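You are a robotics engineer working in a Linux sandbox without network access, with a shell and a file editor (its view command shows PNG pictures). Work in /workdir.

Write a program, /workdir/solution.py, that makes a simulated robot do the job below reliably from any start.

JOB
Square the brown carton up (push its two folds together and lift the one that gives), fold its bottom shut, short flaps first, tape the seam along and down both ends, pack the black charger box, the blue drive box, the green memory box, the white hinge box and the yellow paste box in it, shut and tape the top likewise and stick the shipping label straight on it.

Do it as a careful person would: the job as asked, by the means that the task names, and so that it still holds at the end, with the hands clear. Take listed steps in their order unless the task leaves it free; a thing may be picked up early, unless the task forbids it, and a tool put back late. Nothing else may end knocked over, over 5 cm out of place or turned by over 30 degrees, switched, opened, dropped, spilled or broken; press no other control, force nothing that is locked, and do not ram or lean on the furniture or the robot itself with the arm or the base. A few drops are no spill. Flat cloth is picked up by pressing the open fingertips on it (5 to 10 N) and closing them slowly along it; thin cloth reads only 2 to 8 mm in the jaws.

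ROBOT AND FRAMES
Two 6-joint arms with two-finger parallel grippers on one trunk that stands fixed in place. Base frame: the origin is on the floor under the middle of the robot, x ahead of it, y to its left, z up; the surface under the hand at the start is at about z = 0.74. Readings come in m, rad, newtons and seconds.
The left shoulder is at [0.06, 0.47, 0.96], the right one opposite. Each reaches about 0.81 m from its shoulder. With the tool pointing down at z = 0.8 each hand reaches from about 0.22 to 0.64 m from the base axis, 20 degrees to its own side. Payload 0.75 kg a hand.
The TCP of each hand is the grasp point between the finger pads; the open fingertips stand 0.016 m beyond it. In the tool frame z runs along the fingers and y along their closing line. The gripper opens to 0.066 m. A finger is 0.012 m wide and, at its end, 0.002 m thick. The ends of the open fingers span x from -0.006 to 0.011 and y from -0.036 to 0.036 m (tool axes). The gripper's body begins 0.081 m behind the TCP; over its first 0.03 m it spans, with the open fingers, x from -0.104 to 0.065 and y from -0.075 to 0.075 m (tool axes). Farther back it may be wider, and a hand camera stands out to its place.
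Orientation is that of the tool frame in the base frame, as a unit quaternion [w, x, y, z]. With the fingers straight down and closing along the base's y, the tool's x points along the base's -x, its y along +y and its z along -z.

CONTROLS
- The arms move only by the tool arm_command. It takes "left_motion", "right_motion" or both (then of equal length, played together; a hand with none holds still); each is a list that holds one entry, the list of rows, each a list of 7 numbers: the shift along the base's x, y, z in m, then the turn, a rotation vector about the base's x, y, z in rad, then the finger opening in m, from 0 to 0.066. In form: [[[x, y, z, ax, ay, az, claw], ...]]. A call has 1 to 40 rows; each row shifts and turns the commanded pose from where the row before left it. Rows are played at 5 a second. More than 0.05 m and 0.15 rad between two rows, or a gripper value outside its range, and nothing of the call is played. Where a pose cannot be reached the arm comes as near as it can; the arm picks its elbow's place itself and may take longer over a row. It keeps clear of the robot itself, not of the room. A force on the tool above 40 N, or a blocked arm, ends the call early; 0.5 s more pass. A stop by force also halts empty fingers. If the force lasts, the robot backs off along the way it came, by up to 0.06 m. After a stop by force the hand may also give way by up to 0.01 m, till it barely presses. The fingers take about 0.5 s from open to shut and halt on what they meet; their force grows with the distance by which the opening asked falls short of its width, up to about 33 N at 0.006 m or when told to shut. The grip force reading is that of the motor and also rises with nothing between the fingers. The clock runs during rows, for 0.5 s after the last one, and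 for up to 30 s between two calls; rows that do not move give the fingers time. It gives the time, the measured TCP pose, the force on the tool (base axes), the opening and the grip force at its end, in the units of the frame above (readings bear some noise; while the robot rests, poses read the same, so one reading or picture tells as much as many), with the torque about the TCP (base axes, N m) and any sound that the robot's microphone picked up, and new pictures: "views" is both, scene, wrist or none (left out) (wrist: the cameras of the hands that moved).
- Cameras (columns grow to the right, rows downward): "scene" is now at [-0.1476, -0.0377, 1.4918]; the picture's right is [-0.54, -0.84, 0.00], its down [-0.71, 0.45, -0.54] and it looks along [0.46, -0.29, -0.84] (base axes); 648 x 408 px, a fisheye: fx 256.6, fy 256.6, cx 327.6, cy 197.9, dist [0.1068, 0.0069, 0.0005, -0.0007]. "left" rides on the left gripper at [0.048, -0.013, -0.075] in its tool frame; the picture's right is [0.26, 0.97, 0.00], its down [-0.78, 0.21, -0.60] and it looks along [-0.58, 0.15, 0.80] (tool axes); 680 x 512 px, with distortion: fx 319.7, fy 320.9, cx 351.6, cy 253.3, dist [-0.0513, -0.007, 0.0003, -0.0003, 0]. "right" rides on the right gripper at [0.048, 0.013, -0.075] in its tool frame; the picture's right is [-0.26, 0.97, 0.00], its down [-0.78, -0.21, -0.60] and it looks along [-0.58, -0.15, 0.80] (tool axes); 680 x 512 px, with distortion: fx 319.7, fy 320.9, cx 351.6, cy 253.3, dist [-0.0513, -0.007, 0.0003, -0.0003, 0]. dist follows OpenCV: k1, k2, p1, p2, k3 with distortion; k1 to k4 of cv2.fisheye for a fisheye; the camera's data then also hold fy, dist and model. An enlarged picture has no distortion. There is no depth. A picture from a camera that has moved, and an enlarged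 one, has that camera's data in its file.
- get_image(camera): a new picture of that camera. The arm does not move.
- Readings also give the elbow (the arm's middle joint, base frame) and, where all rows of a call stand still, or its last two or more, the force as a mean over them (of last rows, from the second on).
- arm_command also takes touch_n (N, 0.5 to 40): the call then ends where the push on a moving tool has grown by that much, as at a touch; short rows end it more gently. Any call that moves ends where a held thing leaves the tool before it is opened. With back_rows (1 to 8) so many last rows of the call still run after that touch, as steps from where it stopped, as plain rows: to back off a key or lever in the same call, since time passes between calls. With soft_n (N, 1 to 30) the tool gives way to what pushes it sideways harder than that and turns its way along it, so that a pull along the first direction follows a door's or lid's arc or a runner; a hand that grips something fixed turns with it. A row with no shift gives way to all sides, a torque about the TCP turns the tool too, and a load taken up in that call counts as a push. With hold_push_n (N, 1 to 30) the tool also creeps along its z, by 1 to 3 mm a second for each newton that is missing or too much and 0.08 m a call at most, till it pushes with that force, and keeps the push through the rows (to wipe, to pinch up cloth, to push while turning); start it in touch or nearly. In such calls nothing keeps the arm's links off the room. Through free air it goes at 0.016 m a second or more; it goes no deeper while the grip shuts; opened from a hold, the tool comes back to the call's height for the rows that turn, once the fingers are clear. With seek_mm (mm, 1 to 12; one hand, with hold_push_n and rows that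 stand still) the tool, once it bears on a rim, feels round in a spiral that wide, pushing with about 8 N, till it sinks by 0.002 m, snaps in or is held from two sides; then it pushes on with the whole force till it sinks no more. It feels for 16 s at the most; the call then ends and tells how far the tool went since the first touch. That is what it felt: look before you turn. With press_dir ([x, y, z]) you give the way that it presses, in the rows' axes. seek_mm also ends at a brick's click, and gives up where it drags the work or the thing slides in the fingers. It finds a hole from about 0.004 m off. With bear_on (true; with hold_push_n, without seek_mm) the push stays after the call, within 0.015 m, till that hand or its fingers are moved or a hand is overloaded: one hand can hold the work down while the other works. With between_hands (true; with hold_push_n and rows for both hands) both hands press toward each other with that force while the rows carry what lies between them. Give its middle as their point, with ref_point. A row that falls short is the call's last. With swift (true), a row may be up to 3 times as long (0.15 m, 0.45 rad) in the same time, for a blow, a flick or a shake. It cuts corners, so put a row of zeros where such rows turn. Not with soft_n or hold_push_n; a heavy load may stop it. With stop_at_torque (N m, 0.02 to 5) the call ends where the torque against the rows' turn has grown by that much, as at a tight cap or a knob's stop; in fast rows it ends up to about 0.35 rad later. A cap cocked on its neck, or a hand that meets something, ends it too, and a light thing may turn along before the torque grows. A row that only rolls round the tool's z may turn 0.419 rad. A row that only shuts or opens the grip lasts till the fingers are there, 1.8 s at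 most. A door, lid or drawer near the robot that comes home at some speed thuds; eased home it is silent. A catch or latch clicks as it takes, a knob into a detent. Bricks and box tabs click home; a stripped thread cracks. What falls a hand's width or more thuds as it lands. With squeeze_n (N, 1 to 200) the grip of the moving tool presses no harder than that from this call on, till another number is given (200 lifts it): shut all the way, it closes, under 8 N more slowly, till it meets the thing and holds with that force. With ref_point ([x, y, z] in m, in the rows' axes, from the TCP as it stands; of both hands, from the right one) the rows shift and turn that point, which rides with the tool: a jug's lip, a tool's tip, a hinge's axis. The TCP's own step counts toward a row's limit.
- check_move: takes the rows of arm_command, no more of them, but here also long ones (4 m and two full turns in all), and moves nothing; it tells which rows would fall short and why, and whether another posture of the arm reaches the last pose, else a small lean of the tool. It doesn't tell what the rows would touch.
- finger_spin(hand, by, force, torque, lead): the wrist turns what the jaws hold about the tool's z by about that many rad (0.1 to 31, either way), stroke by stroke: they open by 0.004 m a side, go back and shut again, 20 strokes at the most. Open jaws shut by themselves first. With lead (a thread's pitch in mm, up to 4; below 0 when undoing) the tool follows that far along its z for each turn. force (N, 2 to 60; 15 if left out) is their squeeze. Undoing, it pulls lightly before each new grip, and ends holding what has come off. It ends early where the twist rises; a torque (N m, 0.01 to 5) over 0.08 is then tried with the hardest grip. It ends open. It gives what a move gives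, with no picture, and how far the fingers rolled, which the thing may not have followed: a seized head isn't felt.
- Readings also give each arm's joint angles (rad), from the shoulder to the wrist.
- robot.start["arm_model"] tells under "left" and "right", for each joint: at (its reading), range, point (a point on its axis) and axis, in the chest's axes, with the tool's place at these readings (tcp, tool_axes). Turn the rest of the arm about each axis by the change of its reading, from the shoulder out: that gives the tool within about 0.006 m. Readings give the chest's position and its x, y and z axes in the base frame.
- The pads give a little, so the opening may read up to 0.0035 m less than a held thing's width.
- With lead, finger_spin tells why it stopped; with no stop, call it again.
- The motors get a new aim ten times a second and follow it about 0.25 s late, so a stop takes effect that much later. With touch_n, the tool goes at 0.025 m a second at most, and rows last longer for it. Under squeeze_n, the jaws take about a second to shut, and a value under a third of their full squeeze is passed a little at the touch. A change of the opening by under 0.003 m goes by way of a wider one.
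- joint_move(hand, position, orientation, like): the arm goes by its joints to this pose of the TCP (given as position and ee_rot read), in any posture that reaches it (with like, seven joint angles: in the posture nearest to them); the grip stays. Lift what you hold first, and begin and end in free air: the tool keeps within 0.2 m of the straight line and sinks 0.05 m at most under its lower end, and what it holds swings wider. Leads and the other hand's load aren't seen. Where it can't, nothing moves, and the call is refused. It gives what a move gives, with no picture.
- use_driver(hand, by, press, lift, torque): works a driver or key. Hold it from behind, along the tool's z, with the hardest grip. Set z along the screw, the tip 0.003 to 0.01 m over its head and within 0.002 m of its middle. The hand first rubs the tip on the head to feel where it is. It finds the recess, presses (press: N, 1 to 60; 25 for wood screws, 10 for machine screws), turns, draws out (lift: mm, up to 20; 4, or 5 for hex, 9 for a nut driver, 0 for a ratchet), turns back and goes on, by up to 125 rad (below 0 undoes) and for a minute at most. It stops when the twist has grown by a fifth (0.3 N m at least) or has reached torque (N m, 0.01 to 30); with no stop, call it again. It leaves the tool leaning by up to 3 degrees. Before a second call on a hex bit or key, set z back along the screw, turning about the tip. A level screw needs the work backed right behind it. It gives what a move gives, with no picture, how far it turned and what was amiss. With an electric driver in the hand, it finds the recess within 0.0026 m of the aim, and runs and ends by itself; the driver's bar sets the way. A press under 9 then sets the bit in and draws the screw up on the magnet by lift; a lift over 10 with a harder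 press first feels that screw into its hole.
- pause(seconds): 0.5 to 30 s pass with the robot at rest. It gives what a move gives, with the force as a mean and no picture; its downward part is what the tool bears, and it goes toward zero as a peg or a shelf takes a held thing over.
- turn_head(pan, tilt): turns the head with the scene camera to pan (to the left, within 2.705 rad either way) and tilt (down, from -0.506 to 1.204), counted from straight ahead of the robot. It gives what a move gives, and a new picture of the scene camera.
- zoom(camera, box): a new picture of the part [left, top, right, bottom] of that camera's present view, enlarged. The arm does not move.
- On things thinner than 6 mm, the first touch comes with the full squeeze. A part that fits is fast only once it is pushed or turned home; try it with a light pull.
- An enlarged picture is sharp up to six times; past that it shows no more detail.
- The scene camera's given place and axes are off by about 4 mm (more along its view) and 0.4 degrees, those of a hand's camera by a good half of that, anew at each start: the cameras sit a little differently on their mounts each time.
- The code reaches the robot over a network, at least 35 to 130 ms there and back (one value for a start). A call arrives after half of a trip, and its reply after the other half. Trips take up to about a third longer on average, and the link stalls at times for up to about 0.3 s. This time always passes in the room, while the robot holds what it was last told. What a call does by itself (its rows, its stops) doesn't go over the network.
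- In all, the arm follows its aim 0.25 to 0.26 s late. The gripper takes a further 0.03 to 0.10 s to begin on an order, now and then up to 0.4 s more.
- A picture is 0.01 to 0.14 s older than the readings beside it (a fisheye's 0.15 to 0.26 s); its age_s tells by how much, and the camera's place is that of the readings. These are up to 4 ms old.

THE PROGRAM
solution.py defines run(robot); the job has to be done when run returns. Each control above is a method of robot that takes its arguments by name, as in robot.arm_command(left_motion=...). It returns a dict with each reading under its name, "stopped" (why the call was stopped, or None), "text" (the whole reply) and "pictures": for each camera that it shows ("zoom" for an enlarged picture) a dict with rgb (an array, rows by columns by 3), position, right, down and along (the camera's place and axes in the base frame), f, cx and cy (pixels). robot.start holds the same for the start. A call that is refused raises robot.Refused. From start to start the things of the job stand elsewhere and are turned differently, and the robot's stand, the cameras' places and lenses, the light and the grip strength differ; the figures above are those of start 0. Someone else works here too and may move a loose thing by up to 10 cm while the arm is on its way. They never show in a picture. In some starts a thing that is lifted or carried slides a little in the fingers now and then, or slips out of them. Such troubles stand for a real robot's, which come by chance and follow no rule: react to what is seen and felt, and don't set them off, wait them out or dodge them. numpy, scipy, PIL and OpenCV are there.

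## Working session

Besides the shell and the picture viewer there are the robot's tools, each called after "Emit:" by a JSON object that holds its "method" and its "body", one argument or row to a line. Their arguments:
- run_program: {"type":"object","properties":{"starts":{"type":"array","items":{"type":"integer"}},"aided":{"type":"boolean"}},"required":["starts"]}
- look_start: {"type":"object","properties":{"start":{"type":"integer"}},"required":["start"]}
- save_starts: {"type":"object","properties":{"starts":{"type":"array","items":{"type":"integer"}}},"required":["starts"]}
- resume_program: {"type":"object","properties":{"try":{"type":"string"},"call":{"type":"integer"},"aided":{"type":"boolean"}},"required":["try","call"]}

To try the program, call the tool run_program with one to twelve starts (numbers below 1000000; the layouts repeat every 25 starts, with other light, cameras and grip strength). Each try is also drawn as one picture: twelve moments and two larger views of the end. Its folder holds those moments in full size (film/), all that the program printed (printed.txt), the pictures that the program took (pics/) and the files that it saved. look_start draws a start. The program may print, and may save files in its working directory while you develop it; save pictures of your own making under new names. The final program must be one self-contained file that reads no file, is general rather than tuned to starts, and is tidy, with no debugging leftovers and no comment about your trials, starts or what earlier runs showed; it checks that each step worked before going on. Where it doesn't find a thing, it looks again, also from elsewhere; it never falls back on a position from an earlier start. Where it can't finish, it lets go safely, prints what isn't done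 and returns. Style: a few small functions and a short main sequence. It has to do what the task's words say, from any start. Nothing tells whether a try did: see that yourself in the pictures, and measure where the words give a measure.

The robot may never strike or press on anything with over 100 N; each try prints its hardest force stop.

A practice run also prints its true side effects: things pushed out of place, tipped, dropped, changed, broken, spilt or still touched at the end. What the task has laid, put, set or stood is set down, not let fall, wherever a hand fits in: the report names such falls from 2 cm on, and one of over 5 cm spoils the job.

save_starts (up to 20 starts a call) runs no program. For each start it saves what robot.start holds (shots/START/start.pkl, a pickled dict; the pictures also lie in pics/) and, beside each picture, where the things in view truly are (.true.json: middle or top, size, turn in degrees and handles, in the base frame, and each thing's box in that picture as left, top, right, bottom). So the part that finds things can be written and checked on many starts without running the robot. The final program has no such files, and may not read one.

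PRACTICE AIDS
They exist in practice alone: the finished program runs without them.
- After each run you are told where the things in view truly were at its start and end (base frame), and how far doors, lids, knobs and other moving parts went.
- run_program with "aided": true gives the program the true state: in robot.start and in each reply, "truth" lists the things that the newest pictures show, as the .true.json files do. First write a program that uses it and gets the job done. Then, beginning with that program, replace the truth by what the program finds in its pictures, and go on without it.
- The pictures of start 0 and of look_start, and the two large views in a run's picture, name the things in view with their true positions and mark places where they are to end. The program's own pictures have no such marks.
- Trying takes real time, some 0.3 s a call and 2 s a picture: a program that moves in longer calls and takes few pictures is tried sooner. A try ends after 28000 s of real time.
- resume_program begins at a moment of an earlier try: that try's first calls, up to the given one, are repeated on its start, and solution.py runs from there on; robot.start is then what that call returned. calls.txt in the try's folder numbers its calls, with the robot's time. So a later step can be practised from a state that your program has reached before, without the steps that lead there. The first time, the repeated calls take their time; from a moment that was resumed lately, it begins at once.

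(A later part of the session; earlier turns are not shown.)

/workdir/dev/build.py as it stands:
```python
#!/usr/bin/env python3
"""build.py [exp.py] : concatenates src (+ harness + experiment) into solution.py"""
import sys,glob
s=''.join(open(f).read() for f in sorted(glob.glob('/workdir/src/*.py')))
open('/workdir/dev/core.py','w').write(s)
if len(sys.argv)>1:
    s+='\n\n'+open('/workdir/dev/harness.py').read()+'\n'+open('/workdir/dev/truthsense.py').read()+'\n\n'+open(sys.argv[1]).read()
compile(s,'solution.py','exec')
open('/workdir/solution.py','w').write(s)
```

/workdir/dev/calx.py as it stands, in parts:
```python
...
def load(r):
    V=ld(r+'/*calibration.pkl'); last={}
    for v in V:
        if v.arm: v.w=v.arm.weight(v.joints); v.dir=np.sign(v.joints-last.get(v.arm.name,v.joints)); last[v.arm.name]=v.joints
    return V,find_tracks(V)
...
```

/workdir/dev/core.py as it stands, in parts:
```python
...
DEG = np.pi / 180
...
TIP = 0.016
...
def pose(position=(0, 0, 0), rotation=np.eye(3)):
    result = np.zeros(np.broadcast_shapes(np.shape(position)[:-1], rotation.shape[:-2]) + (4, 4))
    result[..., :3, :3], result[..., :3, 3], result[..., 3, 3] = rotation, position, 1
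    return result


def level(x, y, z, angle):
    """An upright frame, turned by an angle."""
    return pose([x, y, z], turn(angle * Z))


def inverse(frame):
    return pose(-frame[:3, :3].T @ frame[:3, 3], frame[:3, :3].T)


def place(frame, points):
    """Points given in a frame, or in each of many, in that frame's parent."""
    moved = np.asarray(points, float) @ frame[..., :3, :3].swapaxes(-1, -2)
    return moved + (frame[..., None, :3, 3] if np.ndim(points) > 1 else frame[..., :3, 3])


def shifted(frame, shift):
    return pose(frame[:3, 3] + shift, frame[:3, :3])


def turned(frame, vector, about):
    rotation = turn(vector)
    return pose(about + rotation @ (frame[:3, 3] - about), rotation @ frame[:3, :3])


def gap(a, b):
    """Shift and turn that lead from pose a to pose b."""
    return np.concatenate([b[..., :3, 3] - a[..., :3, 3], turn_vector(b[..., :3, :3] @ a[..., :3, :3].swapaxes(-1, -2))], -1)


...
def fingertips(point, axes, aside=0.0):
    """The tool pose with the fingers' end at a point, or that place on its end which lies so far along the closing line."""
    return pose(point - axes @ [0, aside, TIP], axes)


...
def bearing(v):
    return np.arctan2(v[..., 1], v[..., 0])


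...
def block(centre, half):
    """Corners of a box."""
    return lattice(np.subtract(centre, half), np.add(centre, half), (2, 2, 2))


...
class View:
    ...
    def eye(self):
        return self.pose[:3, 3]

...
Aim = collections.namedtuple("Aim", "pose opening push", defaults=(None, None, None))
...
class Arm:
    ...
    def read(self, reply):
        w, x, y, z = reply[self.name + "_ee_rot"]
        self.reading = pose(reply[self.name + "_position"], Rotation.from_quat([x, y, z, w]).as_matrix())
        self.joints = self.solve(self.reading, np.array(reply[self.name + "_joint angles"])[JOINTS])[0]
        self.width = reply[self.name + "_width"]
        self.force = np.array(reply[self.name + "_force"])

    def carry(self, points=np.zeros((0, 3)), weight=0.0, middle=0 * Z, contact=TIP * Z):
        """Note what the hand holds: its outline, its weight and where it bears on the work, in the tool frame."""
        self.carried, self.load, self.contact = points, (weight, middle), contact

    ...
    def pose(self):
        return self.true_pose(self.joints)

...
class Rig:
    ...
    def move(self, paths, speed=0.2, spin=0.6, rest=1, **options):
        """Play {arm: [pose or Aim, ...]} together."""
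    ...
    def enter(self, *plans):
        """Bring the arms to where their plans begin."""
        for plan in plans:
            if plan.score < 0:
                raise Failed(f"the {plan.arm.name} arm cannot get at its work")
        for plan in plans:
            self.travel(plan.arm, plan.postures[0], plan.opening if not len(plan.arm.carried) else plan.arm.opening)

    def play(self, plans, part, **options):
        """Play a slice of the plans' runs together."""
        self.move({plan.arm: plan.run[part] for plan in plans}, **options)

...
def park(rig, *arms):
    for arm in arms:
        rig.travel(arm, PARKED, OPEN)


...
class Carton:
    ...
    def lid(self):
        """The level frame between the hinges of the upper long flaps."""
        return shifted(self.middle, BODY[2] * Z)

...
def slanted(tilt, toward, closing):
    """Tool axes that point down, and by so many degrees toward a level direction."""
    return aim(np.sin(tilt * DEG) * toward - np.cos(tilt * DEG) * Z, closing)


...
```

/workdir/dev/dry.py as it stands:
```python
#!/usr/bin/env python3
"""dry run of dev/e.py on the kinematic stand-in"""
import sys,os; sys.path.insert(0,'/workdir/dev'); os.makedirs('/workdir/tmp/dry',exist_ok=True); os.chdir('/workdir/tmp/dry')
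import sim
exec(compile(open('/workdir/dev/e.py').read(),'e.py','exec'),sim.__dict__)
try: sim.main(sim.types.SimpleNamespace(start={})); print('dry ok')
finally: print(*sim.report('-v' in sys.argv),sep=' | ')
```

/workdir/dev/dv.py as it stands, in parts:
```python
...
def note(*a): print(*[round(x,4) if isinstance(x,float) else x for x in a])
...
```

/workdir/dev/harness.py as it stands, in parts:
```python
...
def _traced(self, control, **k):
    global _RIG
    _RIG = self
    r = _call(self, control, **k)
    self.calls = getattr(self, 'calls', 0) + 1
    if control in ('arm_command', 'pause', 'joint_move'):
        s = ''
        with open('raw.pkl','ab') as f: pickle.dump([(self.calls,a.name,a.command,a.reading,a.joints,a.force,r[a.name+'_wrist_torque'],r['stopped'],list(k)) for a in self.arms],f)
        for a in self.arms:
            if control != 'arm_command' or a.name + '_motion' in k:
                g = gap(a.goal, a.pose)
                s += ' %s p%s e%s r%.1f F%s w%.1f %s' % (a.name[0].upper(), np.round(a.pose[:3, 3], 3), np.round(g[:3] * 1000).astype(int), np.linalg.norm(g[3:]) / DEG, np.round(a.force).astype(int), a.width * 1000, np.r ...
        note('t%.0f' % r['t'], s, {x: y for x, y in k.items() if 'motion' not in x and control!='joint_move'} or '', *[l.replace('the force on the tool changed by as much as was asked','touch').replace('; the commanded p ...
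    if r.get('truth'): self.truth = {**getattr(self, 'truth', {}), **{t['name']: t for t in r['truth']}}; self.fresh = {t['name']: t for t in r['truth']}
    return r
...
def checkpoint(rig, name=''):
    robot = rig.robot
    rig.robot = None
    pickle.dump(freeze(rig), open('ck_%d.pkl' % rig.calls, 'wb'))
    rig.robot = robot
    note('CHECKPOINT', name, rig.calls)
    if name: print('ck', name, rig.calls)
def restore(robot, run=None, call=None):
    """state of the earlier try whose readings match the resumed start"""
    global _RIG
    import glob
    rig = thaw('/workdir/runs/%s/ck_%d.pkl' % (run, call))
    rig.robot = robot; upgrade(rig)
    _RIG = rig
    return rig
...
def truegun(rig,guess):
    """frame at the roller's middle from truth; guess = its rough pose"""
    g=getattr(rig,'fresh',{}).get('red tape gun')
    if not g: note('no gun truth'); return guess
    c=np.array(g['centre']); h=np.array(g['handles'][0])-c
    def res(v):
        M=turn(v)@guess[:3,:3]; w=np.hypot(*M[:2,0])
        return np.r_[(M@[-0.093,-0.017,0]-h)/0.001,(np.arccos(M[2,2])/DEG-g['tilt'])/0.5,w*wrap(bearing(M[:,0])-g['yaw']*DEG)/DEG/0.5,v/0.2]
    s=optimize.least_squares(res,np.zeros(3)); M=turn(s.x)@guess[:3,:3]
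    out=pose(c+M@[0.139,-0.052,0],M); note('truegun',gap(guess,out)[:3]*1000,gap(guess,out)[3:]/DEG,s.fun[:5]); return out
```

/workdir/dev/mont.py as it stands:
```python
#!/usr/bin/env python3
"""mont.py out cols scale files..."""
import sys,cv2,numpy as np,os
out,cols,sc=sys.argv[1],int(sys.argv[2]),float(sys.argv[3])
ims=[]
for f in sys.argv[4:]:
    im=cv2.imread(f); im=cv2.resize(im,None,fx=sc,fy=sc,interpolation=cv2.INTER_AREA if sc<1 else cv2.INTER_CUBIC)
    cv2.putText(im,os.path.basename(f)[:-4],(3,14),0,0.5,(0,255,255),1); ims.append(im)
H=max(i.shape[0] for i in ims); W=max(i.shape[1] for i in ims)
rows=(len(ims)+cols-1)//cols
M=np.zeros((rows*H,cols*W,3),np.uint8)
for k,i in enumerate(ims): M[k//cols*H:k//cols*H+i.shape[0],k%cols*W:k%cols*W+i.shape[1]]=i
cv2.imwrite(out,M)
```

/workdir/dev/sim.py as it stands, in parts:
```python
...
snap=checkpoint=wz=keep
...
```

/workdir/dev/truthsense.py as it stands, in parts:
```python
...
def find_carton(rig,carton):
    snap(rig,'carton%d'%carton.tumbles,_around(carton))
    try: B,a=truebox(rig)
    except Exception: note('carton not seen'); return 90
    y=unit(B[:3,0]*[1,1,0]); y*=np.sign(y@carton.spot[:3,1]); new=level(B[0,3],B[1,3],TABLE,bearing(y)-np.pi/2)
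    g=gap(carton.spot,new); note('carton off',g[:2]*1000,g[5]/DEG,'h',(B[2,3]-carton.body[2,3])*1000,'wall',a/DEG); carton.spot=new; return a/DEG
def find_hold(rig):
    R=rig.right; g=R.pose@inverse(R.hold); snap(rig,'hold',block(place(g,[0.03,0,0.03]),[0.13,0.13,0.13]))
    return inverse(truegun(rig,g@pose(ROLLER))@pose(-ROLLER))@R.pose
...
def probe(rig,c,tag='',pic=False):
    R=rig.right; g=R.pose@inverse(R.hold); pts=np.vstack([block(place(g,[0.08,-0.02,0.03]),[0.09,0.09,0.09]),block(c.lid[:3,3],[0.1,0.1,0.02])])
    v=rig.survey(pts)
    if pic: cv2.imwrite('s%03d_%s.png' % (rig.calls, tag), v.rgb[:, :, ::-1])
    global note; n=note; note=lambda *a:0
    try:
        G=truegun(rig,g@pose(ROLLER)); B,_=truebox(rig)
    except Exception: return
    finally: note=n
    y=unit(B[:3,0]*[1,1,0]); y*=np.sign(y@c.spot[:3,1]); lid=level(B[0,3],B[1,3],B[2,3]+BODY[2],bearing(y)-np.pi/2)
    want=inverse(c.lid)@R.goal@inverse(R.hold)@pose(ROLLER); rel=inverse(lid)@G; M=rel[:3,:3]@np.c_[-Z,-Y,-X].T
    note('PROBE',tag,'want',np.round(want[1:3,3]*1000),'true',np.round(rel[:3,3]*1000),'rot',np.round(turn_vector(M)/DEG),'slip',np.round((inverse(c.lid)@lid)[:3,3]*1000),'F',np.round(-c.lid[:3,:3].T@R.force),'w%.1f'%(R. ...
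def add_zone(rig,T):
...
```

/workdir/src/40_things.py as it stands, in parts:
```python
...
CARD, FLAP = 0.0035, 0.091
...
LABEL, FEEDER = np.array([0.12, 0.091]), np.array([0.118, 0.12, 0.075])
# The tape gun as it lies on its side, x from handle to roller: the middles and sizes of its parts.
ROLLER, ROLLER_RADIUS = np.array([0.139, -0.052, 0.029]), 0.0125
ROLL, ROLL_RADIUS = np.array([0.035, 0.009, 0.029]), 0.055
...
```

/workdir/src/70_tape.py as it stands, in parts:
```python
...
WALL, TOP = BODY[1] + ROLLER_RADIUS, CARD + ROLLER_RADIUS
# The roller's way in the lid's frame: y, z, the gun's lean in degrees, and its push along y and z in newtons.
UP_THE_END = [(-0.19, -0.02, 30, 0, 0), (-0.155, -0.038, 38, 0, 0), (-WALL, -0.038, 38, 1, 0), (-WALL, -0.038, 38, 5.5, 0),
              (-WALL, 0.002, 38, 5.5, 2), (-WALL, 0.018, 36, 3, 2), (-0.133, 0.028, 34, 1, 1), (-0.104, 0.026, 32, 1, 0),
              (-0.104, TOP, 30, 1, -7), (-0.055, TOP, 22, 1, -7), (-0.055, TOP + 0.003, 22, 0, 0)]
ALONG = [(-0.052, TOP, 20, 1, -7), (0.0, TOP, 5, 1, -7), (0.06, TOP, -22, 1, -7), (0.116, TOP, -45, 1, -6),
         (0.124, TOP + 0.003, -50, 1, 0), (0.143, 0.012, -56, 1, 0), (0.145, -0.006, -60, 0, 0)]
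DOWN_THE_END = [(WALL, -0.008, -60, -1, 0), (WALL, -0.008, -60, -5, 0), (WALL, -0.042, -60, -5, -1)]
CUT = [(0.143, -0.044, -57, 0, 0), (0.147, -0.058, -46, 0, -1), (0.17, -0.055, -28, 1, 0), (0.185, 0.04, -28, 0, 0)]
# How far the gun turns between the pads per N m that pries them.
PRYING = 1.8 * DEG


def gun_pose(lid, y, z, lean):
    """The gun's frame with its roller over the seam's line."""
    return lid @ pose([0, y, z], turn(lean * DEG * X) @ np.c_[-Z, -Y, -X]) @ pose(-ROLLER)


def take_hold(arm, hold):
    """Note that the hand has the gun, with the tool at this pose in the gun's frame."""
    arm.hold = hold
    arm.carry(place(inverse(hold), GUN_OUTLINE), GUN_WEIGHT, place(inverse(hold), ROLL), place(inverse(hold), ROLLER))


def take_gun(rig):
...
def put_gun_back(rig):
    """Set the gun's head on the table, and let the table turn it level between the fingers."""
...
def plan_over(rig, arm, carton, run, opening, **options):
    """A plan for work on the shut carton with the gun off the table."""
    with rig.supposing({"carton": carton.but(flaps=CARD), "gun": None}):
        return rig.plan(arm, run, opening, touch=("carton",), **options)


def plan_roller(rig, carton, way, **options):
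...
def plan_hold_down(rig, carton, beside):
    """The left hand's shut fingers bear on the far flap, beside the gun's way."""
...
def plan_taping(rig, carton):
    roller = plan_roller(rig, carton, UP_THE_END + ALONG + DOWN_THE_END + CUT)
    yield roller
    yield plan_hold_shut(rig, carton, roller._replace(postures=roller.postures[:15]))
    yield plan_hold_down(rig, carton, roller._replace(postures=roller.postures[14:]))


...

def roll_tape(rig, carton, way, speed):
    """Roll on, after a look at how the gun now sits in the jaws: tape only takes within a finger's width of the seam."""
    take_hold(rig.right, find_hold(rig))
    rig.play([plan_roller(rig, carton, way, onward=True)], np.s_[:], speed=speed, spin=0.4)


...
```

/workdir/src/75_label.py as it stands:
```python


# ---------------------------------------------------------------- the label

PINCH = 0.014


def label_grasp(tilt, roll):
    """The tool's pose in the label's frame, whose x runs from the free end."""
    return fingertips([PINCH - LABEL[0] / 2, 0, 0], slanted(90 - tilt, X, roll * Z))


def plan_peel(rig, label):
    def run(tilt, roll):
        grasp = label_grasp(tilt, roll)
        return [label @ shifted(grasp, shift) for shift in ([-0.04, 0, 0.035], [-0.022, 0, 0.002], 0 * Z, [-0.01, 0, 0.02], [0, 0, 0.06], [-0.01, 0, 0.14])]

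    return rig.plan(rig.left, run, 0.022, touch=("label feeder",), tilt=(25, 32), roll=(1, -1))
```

View /workdir/tmp/a.png

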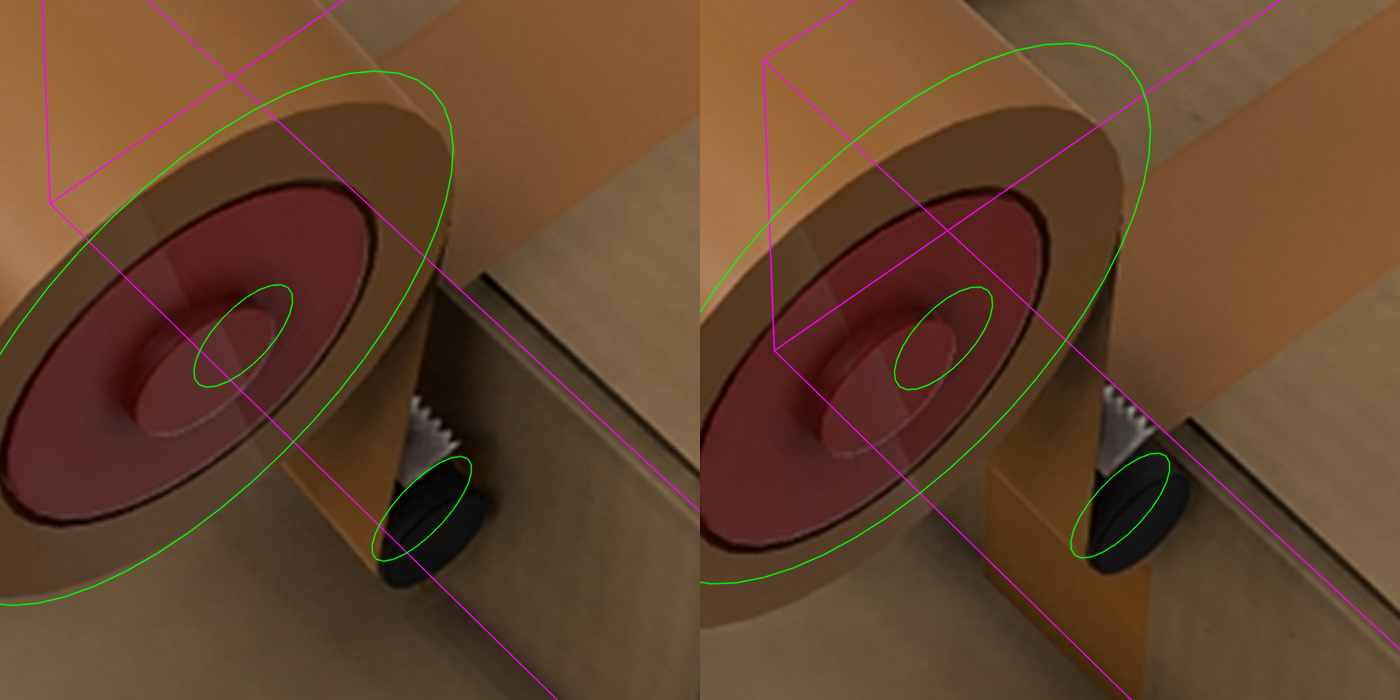

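```bash
cd /workdir; python3 - <<'E'
import sys; sys.path.insert(0,'/workdir/dev')
from dv import *
for run,rng in (('064',(266,277)),('062',(273,288))):
  f=open('/workdir/runs/%s_start19/raw.pkl'%run,'rb')
  while True:
    try: r=pickle.load(f)
    except EOFError: break
    if rng[0]<=r[0][0]<=rng[1]: print(r[0][0],'L',np.round(r[0][3][:3,3]*1000,1),np.round(r[0][5],1),'| R',np.round(r[1][5],1),r[1][6],np.round(gap(r[1][2],r[1][3])[:3]*1000))
E
grep -E "plan_hold_down" runs/064_start19/log.txt | tail -1; ls runs/0[12]*/*gun*.png runs/0[12]*/s*.png 2>/dev/null | head -40
```

```text
266 L [444.5 -76.3 869.8] [ 2.4 -2.3 13.4] | R [-0.9  0.1 -3.4] [-0.09, -0.12, 0.06] [ -3.   0. -16.]
269 L [444.5 -76.1 869.7] [-0.7  0.3 14.7] | R [-0.7 -4.1  0. ] [-0.11, -0.04, 0.08] [-1. -3. -8.]
270 L [444.5 -76.1 869.8] [-0.8  0.6 14.4] | R [  0.2 -10.4  -4.9] [0.44, 0.28, 0.0] [ -2.  -2. -19.]
273 L [444.5 -76.1 869.8] [-0.6 -0.8 15.2] | R [-2.6  3.8 -2.1] [0.62, 0.33, -0.1] [-14.   5. -11.]
275 L [444.6 -76.1 869.8] [-1.3 -0.1 14.5] | R [-1.1 -7.7 -7.1] [0.3, 0.09, -0.01] [ -1.   0. -17.]
277 L [443.4 -74.9 915.3] [ 0.6  0.1 -2.5] | R [-1.4 -6.4 -7. ] [0.31, 0.1, -0.02] [ -1.   0. -17.]
273 L [443.2 -76.7 869.9] [-0.3 -0.1 13.7] | R [-0.7 -3.7  3. ] [-0.04, -0.06, 0.02] [ 2. -4. -2.]
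274 L [443.3 -76.7 869.9] [-0.2  0.3 13.7] | R [-0.2 -6.4 -1.3] [-0.09, -0.13, 0.01] [  1.  -3. -10.]
276 L [443.3 -76.7 869.9] [-1.   0.8 14.4] | R [-0.7 -6.6 -5.6] [0.43, 0.25, -0.03] [ -3.  -0. -17.]
278 L [443.3 -76.7 869.9] [ 0.2 -1.1 13.6] | R [ -0.6 -10.7  -5.2] [0.55, 0.29, 0.02] [ -2.  -0. -17.]
280 L [443.4 -76.7 869.9] [-1.1  0.3 14. ] | R [-3.2 11.  -6. ] [1.14, 0.68, -0.12] [-21.  11. -29.]
282 L [443.4 -76.6 869.9] [-0.4  0.1 14.7] | R [-2.9  4.  -2. ] [0.78, 0.43, -0.18] [-19.   9. -10.]
284 L [443.4 -76.6 869.9] [-0.3 -0.7 14.1] | R [ 0.2 10.9 -5.9] [0.33, 0.04, -0.01] [  2.  -0. -30.]
286 L [443.5 -76.6 869.9] [-0.7  0.3 13.1] | R [ 0.7  7.6 -4.8] [0.29, 0.06, -0.02] [ -5.   1. -28.]
288 L [443.5 -76.6 869.9] [-1.1 -0.6 13. ] | R [ 0.7  7.3 -3.6] [0.18, 0.03, 0.03] [ -5.   3. -25.]
[264] plan plan_hold_down.<locals>.run left 0.7285 {'tilt': 55, 'swing': -45, 'across': 0.075, 'along': 0.06, 'roll': 0}
runs/010_start19/s049_p0.png
runs/010_start19/s051_p1.png
runs/010_start19/s053_p2.png
runs/010_start19/s055_p3.png
runs/010_start19/s057_l0.png
runs/010_start19/s059_l1.png
runs/011_start19/s049_R.png
runs/011_start19/s051_L.png
runs/011_start19/s052_lf.png
runs/011_start19/s053_rf.png
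runs/011_start19/s054_mid.png
runs/011_start19/s061_p.png
runs/012_start19/s051_in.png
runs/012_start19/s053_spread.png
runs/012_start19/s055_shut.png
runs/012_start19/s059_a15.png
runs/012_start19/s061_a40.png
runs/013_start19/s055_in.png
runs/013_start19/s057_a8.png
runs/013_start19/s059_a16.png
runs/013_start19/s061_a30.png
runs/014_start19/s063_Loff.png
runs/014_start19/s066_a60.png
runs/014_start19/s068_a60rel.png
runs/014_start19/s070_a90.png
runs/014_start19/s072_a90rel.png
runs/014_start19/s074_a90rel2.png
runs/015_start19/s063_tilt.png
runs/015_start19/s065_a60.png
runs/015_start19/s067_a90.png
runs/015_start19/s069_b70.png
runs/015_start19/s071_b45.png
runs/015_start19/s073_a110.png
runs/015_start19/s075_b70.png
runs/015_start19/s077_a130.png
runs/015_start19/s079_b70.png
runs/016_start19/s081_b70.png
runs/016_start19/s083_b50.png
runs/016_start19/s085_b30.png
runs/016_start19/s087_b10.png
```

```bash
cd /workdir
python3 - <<'E'
s=open('/workdir/src/70_tape.py').read()
s=s.replace("PRYING = 1.8 * DEG","PRYING = 3 * DEG")
open('/workdir/src/70_tape.py','w').write(s)
s=open('/workdir/dev/truthsense.py').read()
s=s.replace("'w%.1f'%(R.width*1000),rig.heard[-30:])","'w%.1f'%(R.width*1000),'T%.2f'%(getattr(rig,'torque',Z)@c.lid[:3,0]),rig.heard.replace('heard: ',' ')[-30:])")
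open('/workdir/dev/truthsense.py','w').write(s)
s=open('/workdir/dev/harness.py').read()
s=s.replace("    if r.get('truth'):","    if 'right_wrist_torque' in r: self.torque=np.array(r['right_wrist_torque'])\n    if r.get('truth'):")
open('/workdir/dev/harness.py','w').write(s)
E
cat > dev/e.py <<'E'
def main(robot):
    rig=restore(robot,'060_start19',260); L,R=rig.arms; carton=c=rig.world['carton']
    roll_tape(rig, carton, UP_THE_END, 0.04); probe(rig,c,'up')
    rig.move({L:[Aim(push=0*Z),shifted(L.goal,.055*Z)]},speed=.1)
    down = plan_hold_down(rig, carton, plan_roller(rig, carton, ALONG + DOWN_THE_END + CUT, onward=True))
    rig.enter(down)
    rig.play([down], np.s_[1:3], speed=0.05)
    find_carton(rig, carton)
    roll_tape(rig, carton, ALONG, 0.045)
    probe(rig, carton, "top"); checkpoint(rig,'over')
    for z in (-.008,-.026,-.04):
        roll_tape(rig,c,[(.142,z,-60,0,0),(WALL,z,-60,-1,0)],.03); probe(rig,c,'touch')
        for way in ([(WALL,z,-60,-3.5,0)],[(WALL,z,-60,-6,0)],[(WALL,max(z-.016,-.044),-60,-6,-1)],[(.142,max(z-.016,-.044),-60,0,0)]):
            rig.play([plan_roller(rig, carton, way, onward=True)], np.s_[:], speed=.03); probe(rig,c,'')
    rig.play([plan_roller(rig, carton, CUT, onward=True)], np.s_[:], speed=0.06, spin=0.4)
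    probe(rig, carton, "cut")
    rig.play([down], np.s_[3:], speed=0.1)
    put_gun_back(rig); park(rig,L,R); find_carton(rig,c)
E
python3 dev/build.py dev/e.py && python3 dev/dry.py | cut -c1-600
```

```text
dry ok
```

Emit:
{"method": "resume_program", "body": {
  "try": "060_start19",
  "call": 260,
  "aided": true
}}

```text
start 19: the program ran to its end; ended at 847 s after 56 calls; force stops 0; side effects: none; picture: runs/065_start19/film.png
truly, at the start (base frame, m): brown carton middle [0.46, -0.025, 0.742], turned -90.0 degrees; black charger box middle [0.313, 0.214, 0.758], turned -87.0 degrees; brown carton inside top [0.415, -0.025, 0.833], turned -90.0 degrees; blue drive box middle [0.425, 0.274, 0.751], turned 50.0 degrees; green memory box middle [0.642, 0.118, 0.749], turned -72.0 degrees; white hinge box middle [0.668, -0.095, 0.754], turned 164.0 degrees; yellow paste box middle [0.648, -0.287, 0.751], turned -82.0 degrees; shipping label middle [0.558, 0.25, 0.815], turned -90.0 degrees; brown carton back bottom flap middle [0.364, -0.205, 0.752], turned to 0.0 degrees (shut 90.0, open 0.0); label feeder middle [0.581, 0.25, 0.777], turned -90.0 degrees; brown carton back wall middle [0.46, -0.205, 0.752], turned to 178.0 degrees (shut 90.0, open 0.0); brown carton front bottom flap middle [0.364, -0.025, 0.742], turned to 0.0 degrees (shut 90.0, open 0.0); brown carton left bottom flap middle [0.368, 0.005, 0.749], turned to 0.0 degrees (shut 90.0, open 0.0); lithium cell middle [0.396, 0.393, 0.755], turned 90.0 degrees; lithium cell middle [0.434, 0.393, 0.755], turned -90.0 degrees; brown carton left wall middle [0.46, 0.005, 0.749], turned to 2.0 degrees (shut 90.0, open 0.0)
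truly, at the end (base frame, m): brown carton middle [0.484, -0.139, 0.792], turned -54.0 degrees; shipping label middle [0.558, 0.25, 0.815], turned -90.0 degrees; lithium cell middle [0.396, 0.477, 0.755], turned -90.0 degrees; lithium cell middle [0.434, 0.477, 0.755], turned -90.0 degrees; red tape gun middle [0.458, -0.468, 0.769], turned 17.0 degrees; lithium cell middle [0.396, 0.393, 0.755], turned 90.0 degrees; lithium cell middle [0.472, 0.477, 0.755], turned 90.0 degrees; lithium cell middle [0.434, 0.393, 0.755], turned -90.0 degrees; brown carton right top flap middle [0.454, -0.256, 0.839], turned to 90.0 degrees (shut 90.0, open 0.0); brown carton back top flap middle [0.373, -0.221, 0.843], turned to 90.0 degrees (shut 90.0, open 0.0); lithium cell middle [0.472, 0.393, 0.755], turned -90.0 degrees; lithium cell middle [0.51, 0.477, 0.755], turned 90.0 degrees; cell cradle middle [0.47, 0.435, 0.744], turned -90.0 degrees; brown carton right wall middle [0.481, -0.293, 0.792], turned to 89.4 degrees (shut 90.0, open 0.0); lithium cell middle [0.51, 0.393, 0.755], turned -90.0 degrees; brown carton back wall middle [0.336, -0.248, 0.792], turned to 90.6 degrees (shut 90.0, open 0.0)
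truly, parts that move: brown carton back bottom flap turns from 90 (shut) to 0 (open) degrees: 0 at the start, 0 to 0 on the way, 0 at the end; brown carton back wall turns from 90 (shut) to 0 (open) degrees: 178 at the start, 90.6 to 178 on the way, 90.6 at the end; brown carton front bottom flap turns from 90 (shut) to 0 (open) degrees: 0 at the start, 0 to 0 on the way, 0 at the end; brown carton left bottom flap turns from 90 (shut) to 0 (open) degrees: 0 at the start, 0 to 89.8 on the way, 89.7 at the end; brown carton left wall turns from 90 (shut) to 0 (open) degrees: 2 at the start, 2 to 89.4 on the way, 89.4 at the end; brown carton left top flap turns from 90 (shut) to 0 (open) degrees: 90 at the start, 90 to 90 on the way, 90 at the end; brown carton back top flap turns from 90 (shut) to 0 (open) degrees: 90.3 at the start, 90 to 90.3 on the way, 90 at the end; brown carton front top flap turns from 90 (shut) to 0 (open) degrees: 90.3 at the start, 90.2 to 90.3 on the way, 90.2 at the end
ck over 272
```

```bash
cd /workdir; d=$(ls -d runs/* | tail -1); grep -E "EXP|PROBE" $d/log.txt | sed -E "s/slip \[[-0-9. ]*\]//g"| cut -c1-170;  dev/mont.py tmp/a.png 1 0.75 $(ls $d/s*carton3.png | tail -1)
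```

```text
[264] PROBE up want [-54.  20.] true [ -4. -48.  23.] rot [24.  1. -0.]  F [ 3. -3.  5.] w21.5 T-0.20  rip, rip rip, rip
[272] PROBE top want [141.  -2.] true [ -5. 140.  -1.] rot [-61.   0.  -1.]  F [6. 9. 4.] w21.5 T0.52 p, rip, rip, rip rip, rip, rip
[275] PROBE touch want [131.  -2.] true [ -4. 139.  -4.] rot [-61.  -0.  -0.]  F [ -7. -12.   4.] w21.5 T0.58 
[277] PROBE  want [129.   1.] true [ -4. 139.  -6.] rot [-60.   0.  -1.]  F [6. 4. 5.] w21.7 T0.97 
[279] PROBE  want [127.   5.] true [ -7. 139. -11.] rot [-58.   1.  -3.]  F [5. 2. 4.] w23.1 T1.18  rip
[281] PROBE  want [128. -13.] true [ -9. 139. -26.] rot [-58.   1.  -4.]  F [-0. -5.  2.] w23.1 T0.91  rip
[283] PROBE  want [138. -19.] true [ -9. 154. -34.] rot [-56.   1.  -4.]  F [6. 9. 4.] w23.0 T0.36 
[286] PROBE touch want [131. -20.] true [ -2. 139. -22.] rot [-61.  -0.   0.]  F [ -6. -12.   5.] w22.7 T1.00 
[288] PROBE  want [129. -17.] true [ -2. 139. -19.] rot [-61.  -1.  -1.]  F [ 4. -1.  2.] w23.0 T1.27 
[290] PROBE  want [127. -13.] true [ -4. 137. -18.] rot [-63.  -0.  -2.]  F [ 2. -3.  4.] w22.9 T1.53 
[292] PROBE  want [128. -31.] true [ -4. 139. -33.] rot [-62.  -0.  -4.]  F [ 0. -8.  2.] w23.0 T1.17 
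[294] PROBE  want [138. -37.] true [ -5. 143. -37.] rot [-62.   1.  -5.]  F [5. 7. 4.] w22.8 T0.36 
[297] PROBE touch want [131. -34.] true [  1. 138. -31.] rot [-62.   0.  -0.]  F [ -5. -11.   5.] w22.7 T0.71 
[299] PROBE  want [129. -31.] true [  1. 137. -30.] rot [-62.   0.  -0.]  F [3. 0. 3.] w22.7 T1.15 
[301] PROBE  want [127. -28.] true [  1. 138. -30.] rot [-63.   0.  -0.]  F [ 4. -0.  4.] w22.7 T1.62 
[303] PROBE  want [128. -33.] true [  1. 138. -35.] rot [-63.   0.  -0.]  F [-0. -8.  2.] w22.7 T1.10 
[305] PROBE  want [138. -39.] true [  2. 143. -37.] rot [-62.   0.  -1.]  F [5. 8. 4.] w22.7 T0.30 
[307] PROBE cut want [181.  41.] true [ -0. 185.  42.] rot [-30.   0.  -1.]  F [5. 5. 7.] w22.3 T0.40 
```

View /workdir/tmp/a.png

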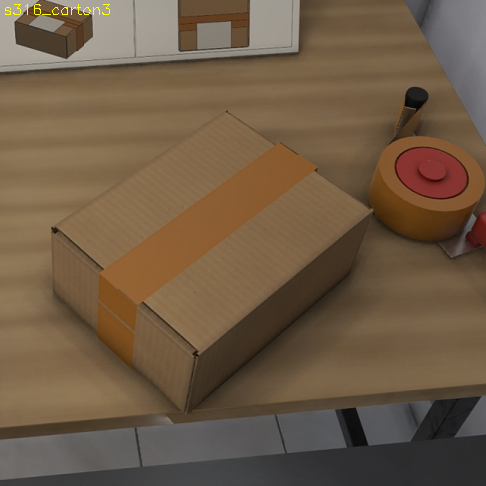

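```bash
cd /workdir
python3 - <<'E'
s=open('/workdir/src/70_tape.py').read()
a=s.index("# The roller's way"); b=s.index('# How far the gun turns')
s=s[:a]+'''# The roller's way in the lid's frame: y, z, the gun's lean in degrees, and its push along y and z in newtons.
# Each stroke has the way to where the roller lands, and the way that it rolls from there.
UP_THE_END = ([(-0.19, -0.02, 30, 0, 0), (-0.155, -0.036, 38, 0, 0), (-WALL, -0.036, 38, 1, 0)],
              [(-WALL, -0.036, 38, 6, 0), (-WALL, 0.002, 38, 6, 2), (-WALL, 0.018, 36, 3, 2)])
ONTO_THE_TOP = ([(-0.133, 0.028, 34, 1, 1), (-0.102, 0.026, 32, 1, 0)],
                [(-0.102, TOP, 30, 1, -7), (-0.055, TOP, 22, 1, -7), (-0.055, TOP + 0.004, 22, 0, 0)])
ALONG = ([(-0.035, TOP + 0.004, 18, 0, 0)],
         [(-0.035, TOP, 18, 1, -7), (0.0, TOP, 5, 1, -7), (0.06, TOP, -22, 1, -7), (0.116, TOP, -45, 1, -7),
          (0.124, TOP + 0.003, -50, 1, 0), (0.143, 0.012, -56, 1, 0), (0.145, -0.012, -60, 0, 0)])
DOWN_THE_END = ([(WALL, -0.014, -60, -1, 0)],
                [(WALL, -0.014, -60, -6.5, 0), (WALL, -0.046, -60, -6.5, -1), (0.143, -0.044, -57, 0, 0)])
CUT = [(0.147, -0.056, -46, 0, -1), (0.17, -0.052, -28, 1, 0), (0.185, 0.06, -28, 0, 0)]
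STROKES = [stop for stroke in (UP_THE_END, ONTO_THE_TOP, ALONG, DOWN_THE_END) for part in stroke for stop in part] + CUT
'''+s[b:]
s=s.replace('''    """The gun's frame with its roller over the seam's line."""
    return lid @ pose([0, y, z],''','''    """The gun's frame with its roller over the seam, a little beyond its line as the gun slips only toward the robot."""
    return lid @ pose([0.003, y, z],''')
s=s.replace("UP_THE_END + ALONG + DOWN_THE_END + CUT","STROKES")
a=s.index('def roll_tape')
s=s[:a]+'''def roll(rig, carton, way, speed):
    """Take the roller along a way, and tell what was heard."""
    rig.heard = ""
    rig.play([plan_roller(rig, carton, way, onward=True)], np.s_[:], speed=speed, spin=0.4)
    probe(rig, carton)
    return rig.heard


def lay_tape(rig, carton, stroke):
    """Press till the tape is heard to take, and roll on; tell whether it ran off the roll unbroken."""
    approach, way = stroke
    take_hold(rig.right, find_hold(rig))
    heard = roll(rig, carton, approach, 0.06)
    for share in (1, 1.2, 1.4):
        harder = [(y, z, lean, share * along, share * up) for y, z, lean, along, up in way]
        heard += roll(rig, carton, harder[:1], 0.03)
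        if "rip" in heard:
            break
    rolled = roll(rig, carton, harder[1:], 0.04)
    return "rip" in heard and "rip" in rolled and "snap" not in heard + rolled


def tape_seam(rig, carton):
    """Roll one strip up the right end wall, along the seam and down the left end wall, and cut it."""
    take_gun(rig)
    first, shut, _ = plan_taping(rig, carton)
    rig.enter(first, shut)
    rig.play([shut], np.s_[1:4], speed=0.05, rest=2)
    carton.flaps = CARD
    find_carton(rig, carton)
    laid = [lay_tape(rig, carton, stroke) for stroke in (UP_THE_END, ONTO_THE_TOP)]
    rig.play([shut], np.s_[4:], speed=0.1)
    down = plan_hold_down(rig, carton, plan_roller(rig, carton, STROKES[11:], onward=True))
    rig.enter(down)
    rig.play([down], np.s_[1:3], speed=0.05)
    find_carton(rig, carton)
    laid += [lay_tape(rig, carton, stroke) for stroke in (ALONG, DOWN_THE_END)]
    roll(rig, carton, CUT, 0.07)
    note("laid", laid)
    rig.play([down], np.s_[3:], speed=0.1)
    put_gun_back(rig)
'''
open('/workdir/src/70_tape.py','w').write(s)
s=open('/workdir/src/40_things.py').read()
s=s.replace("np.array([0.139, -0.052, 0.029]), 0.0125","np.array([0.139, -0.0495, 0.029]), 0.0133")
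open('/workdir/src/40_things.py','w').write(s)
s=open('/workdir/dev/truthsense.py').read()
s=s.replace("M@[0.139,-0.052,0]","M@(ROLLER*[1,1,0])").replace("[-30:]); rig.heard=''","[-30:])")
open('/workdir/dev/truthsense.py','w').write(s)
s=open('/workdir/src/75_label.py').read()
s+='''

def label_place(carton):
    """The label's frame on the near half of the top, as the board shows it."""
    return carton.lid @ level(-0.032, 0, CARD, -np.pi / 2)


def plan_lay(rig, carton, grasp):
    """The label's far end touches first; the hand then sinks on an arc about it, and at last slips out from under it."""
    free = LABEL[0] - PINCH

    def run():
        arc = [[free - np.sqrt(free ** 2 - min(up, 0.05) ** 2), 0, up] for up in (0.09, 0.05, 0.035, 0.02, 0.01, 0.0035)]
        away = [[0, 0, 0.008], [-0.03, 0, 0.008], [-0.06, 0, 0.07]]
        return [label_place(carton) @ shifted(grasp, shift) for shift in arc + away]

    return plan_over(rig, rig.left, carton, run, 0.01)


def plan_rub(rig, carton, opening, stops, **options):
    """The right hand's two fingertips go along the label: stops of (along, up, push)."""
    def run(tilt, end):
        axes = level(0, 0, 0, end)[:3, :3] @ slanted(tilt, X, Y)
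        return [Aim(label_place(carton) @ fingertips([along, 0, up], axes), None, -push * Z) for along, up, push in stops]

    return plan_over(rig, rig.right, carton, run, opening, tilt=(0, -15, 15, -30, 30), end=(0, np.pi), **options)
'''
open('/workdir/src/75_label.py','w').write(s)
E
grep plan_peel runs/064_start19/log.txt
cat > dev/e.py <<'E'
def main(robot):
    rig=restore(robot,'064_start19',293); L,R=rig.arms; c=rig.world['carton']
    g=label_grasp(25,1); L.opening=0
    L.carry(place(inverse(g)@turned(np.eye(4),28*DEG*Y,place(g,TIP*Z)),block(0,[.06,.045,0])),0); snap(rig,'held',arm=L)
    p=plan_lay(rig,c,g); rig.enter(p); L.carry(); B=block(c.lid[:3,3]+.03*Z,[.1,.12,.04])
    def sn(n):
        snap(rig,n,B); t=getattr(rig,'fresh',{}).get('shipping label'); note('LABEL',t and (place(inverse(label_place(c)),t['centre'])*1000,t['yaw']+90-bearing(label_place(c)[:3,0])/DEG,t['tilt'],t['size']))
    sn('over'); checkpoint(rig,'over')
    rig.play([p],np.s_[1:3],speed=.03); sn('touch')
    rig.play([p],np.s_[3:6],speed=.03); sn('laid'); snap(rig,'laid',arm=L)
    q=plan_rub(rig,c,.04,[(.035,.06,0),(.035,.002,0),(.035,0,5),(.035,0,0),(.035,.05,0)]); rig.enter(q); rig.play([q],np.s_[1:3],speed=.05); sn('pressed'); checkpoint(rig,'pressed')
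    rig.move({L:[p.run[6]._replace(opening=.009)]},speed=.01,rest=3); sn('open')
    rig.play([p],np.s_[7:8],speed=.02); sn('out'); rig.play([p],np.s_[8:],speed=.08); rig.play([q],np.s_[3:],speed=.08); park(rig,L,R); sn('free'); checkpoint(rig,'free')
E
python3 dev/build.py dev/e.py && python3 dev/dry.py -v | cut -c1-600
```

```text
[289] plan plan_peel.<locals>.run left 0.9245 {'tilt': 25, 'roll': 1}
dry ok
plan_lay l 0.41 [] sing@10% | plan_rub r 0.94 [0, 0] 
```

Emit:
{"method": "resume_program", "body": {
  "try": "064_start19",
  "call": 293,
  "aided": true
}}

```text
start 19: the program ran to its end; ended at 885 s after 20 calls; force stops 0; side effects: none; picture: runs/066_start19/film.png
truly, at the start (base frame, m): brown carton middle [0.46, -0.025, 0.742], turned -90.0 degrees; black charger box middle [0.313, 0.214, 0.758], turned -87.0 degrees; brown carton inside top [0.415, -0.025, 0.833], turned -90.0 degrees; blue drive box middle [0.425, 0.274, 0.751], turned 50.0 degrees; green memory box middle [0.642, 0.118, 0.749], turned -72.0 degrees; white hinge box middle [0.668, -0.095, 0.754], turned 164.0 degrees; yellow paste box middle [0.648, -0.287, 0.751], turned -82.0 degrees; shipping label middle [0.558, 0.25, 0.815], turned -90.0 degrees; brown carton back bottom flap middle [0.364, -0.205, 0.752], turned to 0.0 degrees (shut 90.0, open 0.0); label feeder middle [0.581, 0.25, 0.777], turned -90.0 degrees; brown carton back wall middle [0.46, -0.205, 0.752], turned to 178.0 degrees (shut 90.0, open 0.0); brown carton front bottom flap middle [0.364, -0.025, 0.742], turned to 0.0 degrees (shut 90.0, open 0.0); brown carton left bottom flap middle [0.368, 0.005, 0.749], turned to 0.0 degrees (shut 90.0, open 0.0); lithium cell middle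 [0.396, 0.393, 0.755], turned 90.0 degrees; lithium cell middle [0.434, 0.393, 0.755], turned -90.0 degrees; brown carton left wall middle [0.46, 0.005, 0.749], turned to 2.0 degrees (shut 90.0, open 0.0)
truly, at the end (base frame, m): brown carton middle [0.481, -0.136, 0.792], turned -55.0 degrees; shipping label middle [0.378, -0.205, 0.845], turned -145.0 degrees; lithium cell middle [0.396, 0.477, 0.755], turned -90.0 degrees; lithium cell middle [0.434, 0.477, 0.755], turned -90.0 degrees; red tape gun middle [0.456, -0.468, 0.769], turned 17.0 degrees; lithium cell middle [0.396, 0.393, 0.755], turned 90.0 degrees; lithium cell middle [0.472, 0.477, 0.755], turned 90.0 degrees; lithium cell middle [0.434, 0.393, 0.755], turned -90.0 degrees; brown carton right top flap middle [0.449, -0.252, 0.839], turned to 90.0 degrees (shut 90.0, open 0.0); lithium cell middle [0.472, 0.393, 0.755], turned -90.0 degrees; lithium cell middle [0.51, 0.477, 0.755], turned 90.0 degrees; brown carton back top flap middle [0.369, -0.216, 0.843], turned to 90.1 degrees (shut 90.0, open 0.0); cell cradle middle [0.47, 0.435, 0.744], turned -90.0 degrees; brown carton right wall middle [0.475, -0.289, 0.792], turned to 89.4 degrees (shut 90.0, open 0.0); lithium cell middle [0.51, 0.393, 0.755], turned -90.0 degrees; lithium cell middle [0.548, 0.477, 0.755], turned -90.0 degrees
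truly, parts that move: brown carton back bottom flap turns from 90 (shut) to 0 (open) degrees: 0 at the start, 0 to 0 on the way, 0 at the end; brown carton back wall turns from 90 (shut) to 0 (open) degrees: 178 at the start, 90.6 to 178 on the way, 90.6 at the end; brown carton front bottom flap turns from 90 (shut) to 0 (open) degrees: 0 at the start, 0 to 0 on the way, 0 at the end; brown carton left bottom flap turns from 90 (shut) to 0 (open) degrees: 0 at the start, 0 to 89.7 on the way, 89.7 at the end; brown carton left wall turns from 90 (shut) to 0 (open) degrees: 2 at the start, 2 to 89.4 on the way, 89.4 at the end; brown carton back top flap turns from 90 (shut) to 0 (open) degrees: 49.6 at the start, 49.6 to 90.3 on the way, 90.1 at the end; brown carton right top flap turns from 90 (shut) to 0 (open) degrees: 87.8 at the start, 87.8 to 90 on the way, 90 at the end; brown carton right wall turns from 90 (shut) to 0 (open) degrees: 89.4 at the start, 89.4 to 89.4 on the way, 89.4 at the end
ck over 296
ck pressed 304
ck free 313
```

```bash
cd /workdir; d=$(ls -d runs/* | tail -1); grep -E "LABEL|\] t[0-9]" $d/log.txt | sed -E "s/ \[[-0-9. ]{20,}\]//g"| cut -c1-170;  dev/mont.py tmp/a.png 3 0.7 $d/s[0-9]*.png
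```

```text
[295] t856  L p[ 0.346 -0.171  0.945] e[-7 -3  0] r0.5 F[-1  3  2] w0.0  
[296] LABEL (array([-1.503, -4.959, 63.   ]), np.float64(-0.8040117527132224), 40, [0.091, 0.12, 0.0])
[297] t859  L p[ 0.345 -0.164  0.889] e[-4 -1 -1] r0.3 F[0 0 2] w0.0  
[298] LABEL (array([ 0.53 , -0.282, 20.   ]), np.float64(0.19598824728677755), 24, [0.091, 0.12, 0.0])
[299] t861  L p[ 0.342 -0.159  0.86 ] e[-3 -1  1] r0.3 F[-2  2  3] w0.0  
[300] LABEL (array([-1.683,  0.038,  5.   ]), np.float64(0.19598824728677755), 0, [0.091, 0.12, 0.0])
[302] t864  R p[ 0.398 -0.234  0.926] e[-2  3  2] r0.2 F[-4 -3  0] w39.4  
[303] t867  R p[ 0.397 -0.234  0.863] e[-3  2 -1] r0.5 F[0 0 0] w39.4  
[304] LABEL (array([-1.683,  0.038,  5.   ]), np.float64(0.19598824728677755), 0, [0.091, 0.12, 0.0])
[305] t869  L p[ 0.341 -0.158  0.861] e[-4 -1 -2] r0.5 F[ 1 -3 -4] w9.5  
[306] LABEL (array([-2.254, -0.783,  3.   ]), np.float64(0.19598824728677755), 0, [0.091, 0.12, 0.0])
[307] t871  L p[ 0.329 -0.133  0.861] e[ 0  0 -2] r0.2 F[ 2 -5 -2] w9.5  
[308] LABEL (array([-3.075, -0.212, -3.   ]), np.float64(0.19598824728677755), 0, [0.091, 0.12, 0.0])
[309] t873  L p[ 0.311 -0.108  0.923] e[ 0  0 -2] r0.4 F[ 2 -4 -3] w9.5  
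[310] t875  R p[ 0.397 -0.234  0.915] e[-3  2  1] r0.3 F[ 0  0 -3] w39.4  
[311] t882  L p[0.343 0.502 1.114] e[-1 -1 -3] r0.3 F[ 4 -1  2] w65.9 
[312] t884  R p[ 0.342 -0.505  1.119] e[0 1 2] r0.4 F[ 4 -1  2] w65.5  
[313] LABEL (array([-3.075, -0.212, -3.   ]), np.float64(0.19598824728677755), 0, [0.091, 0.12, 0.0])
```

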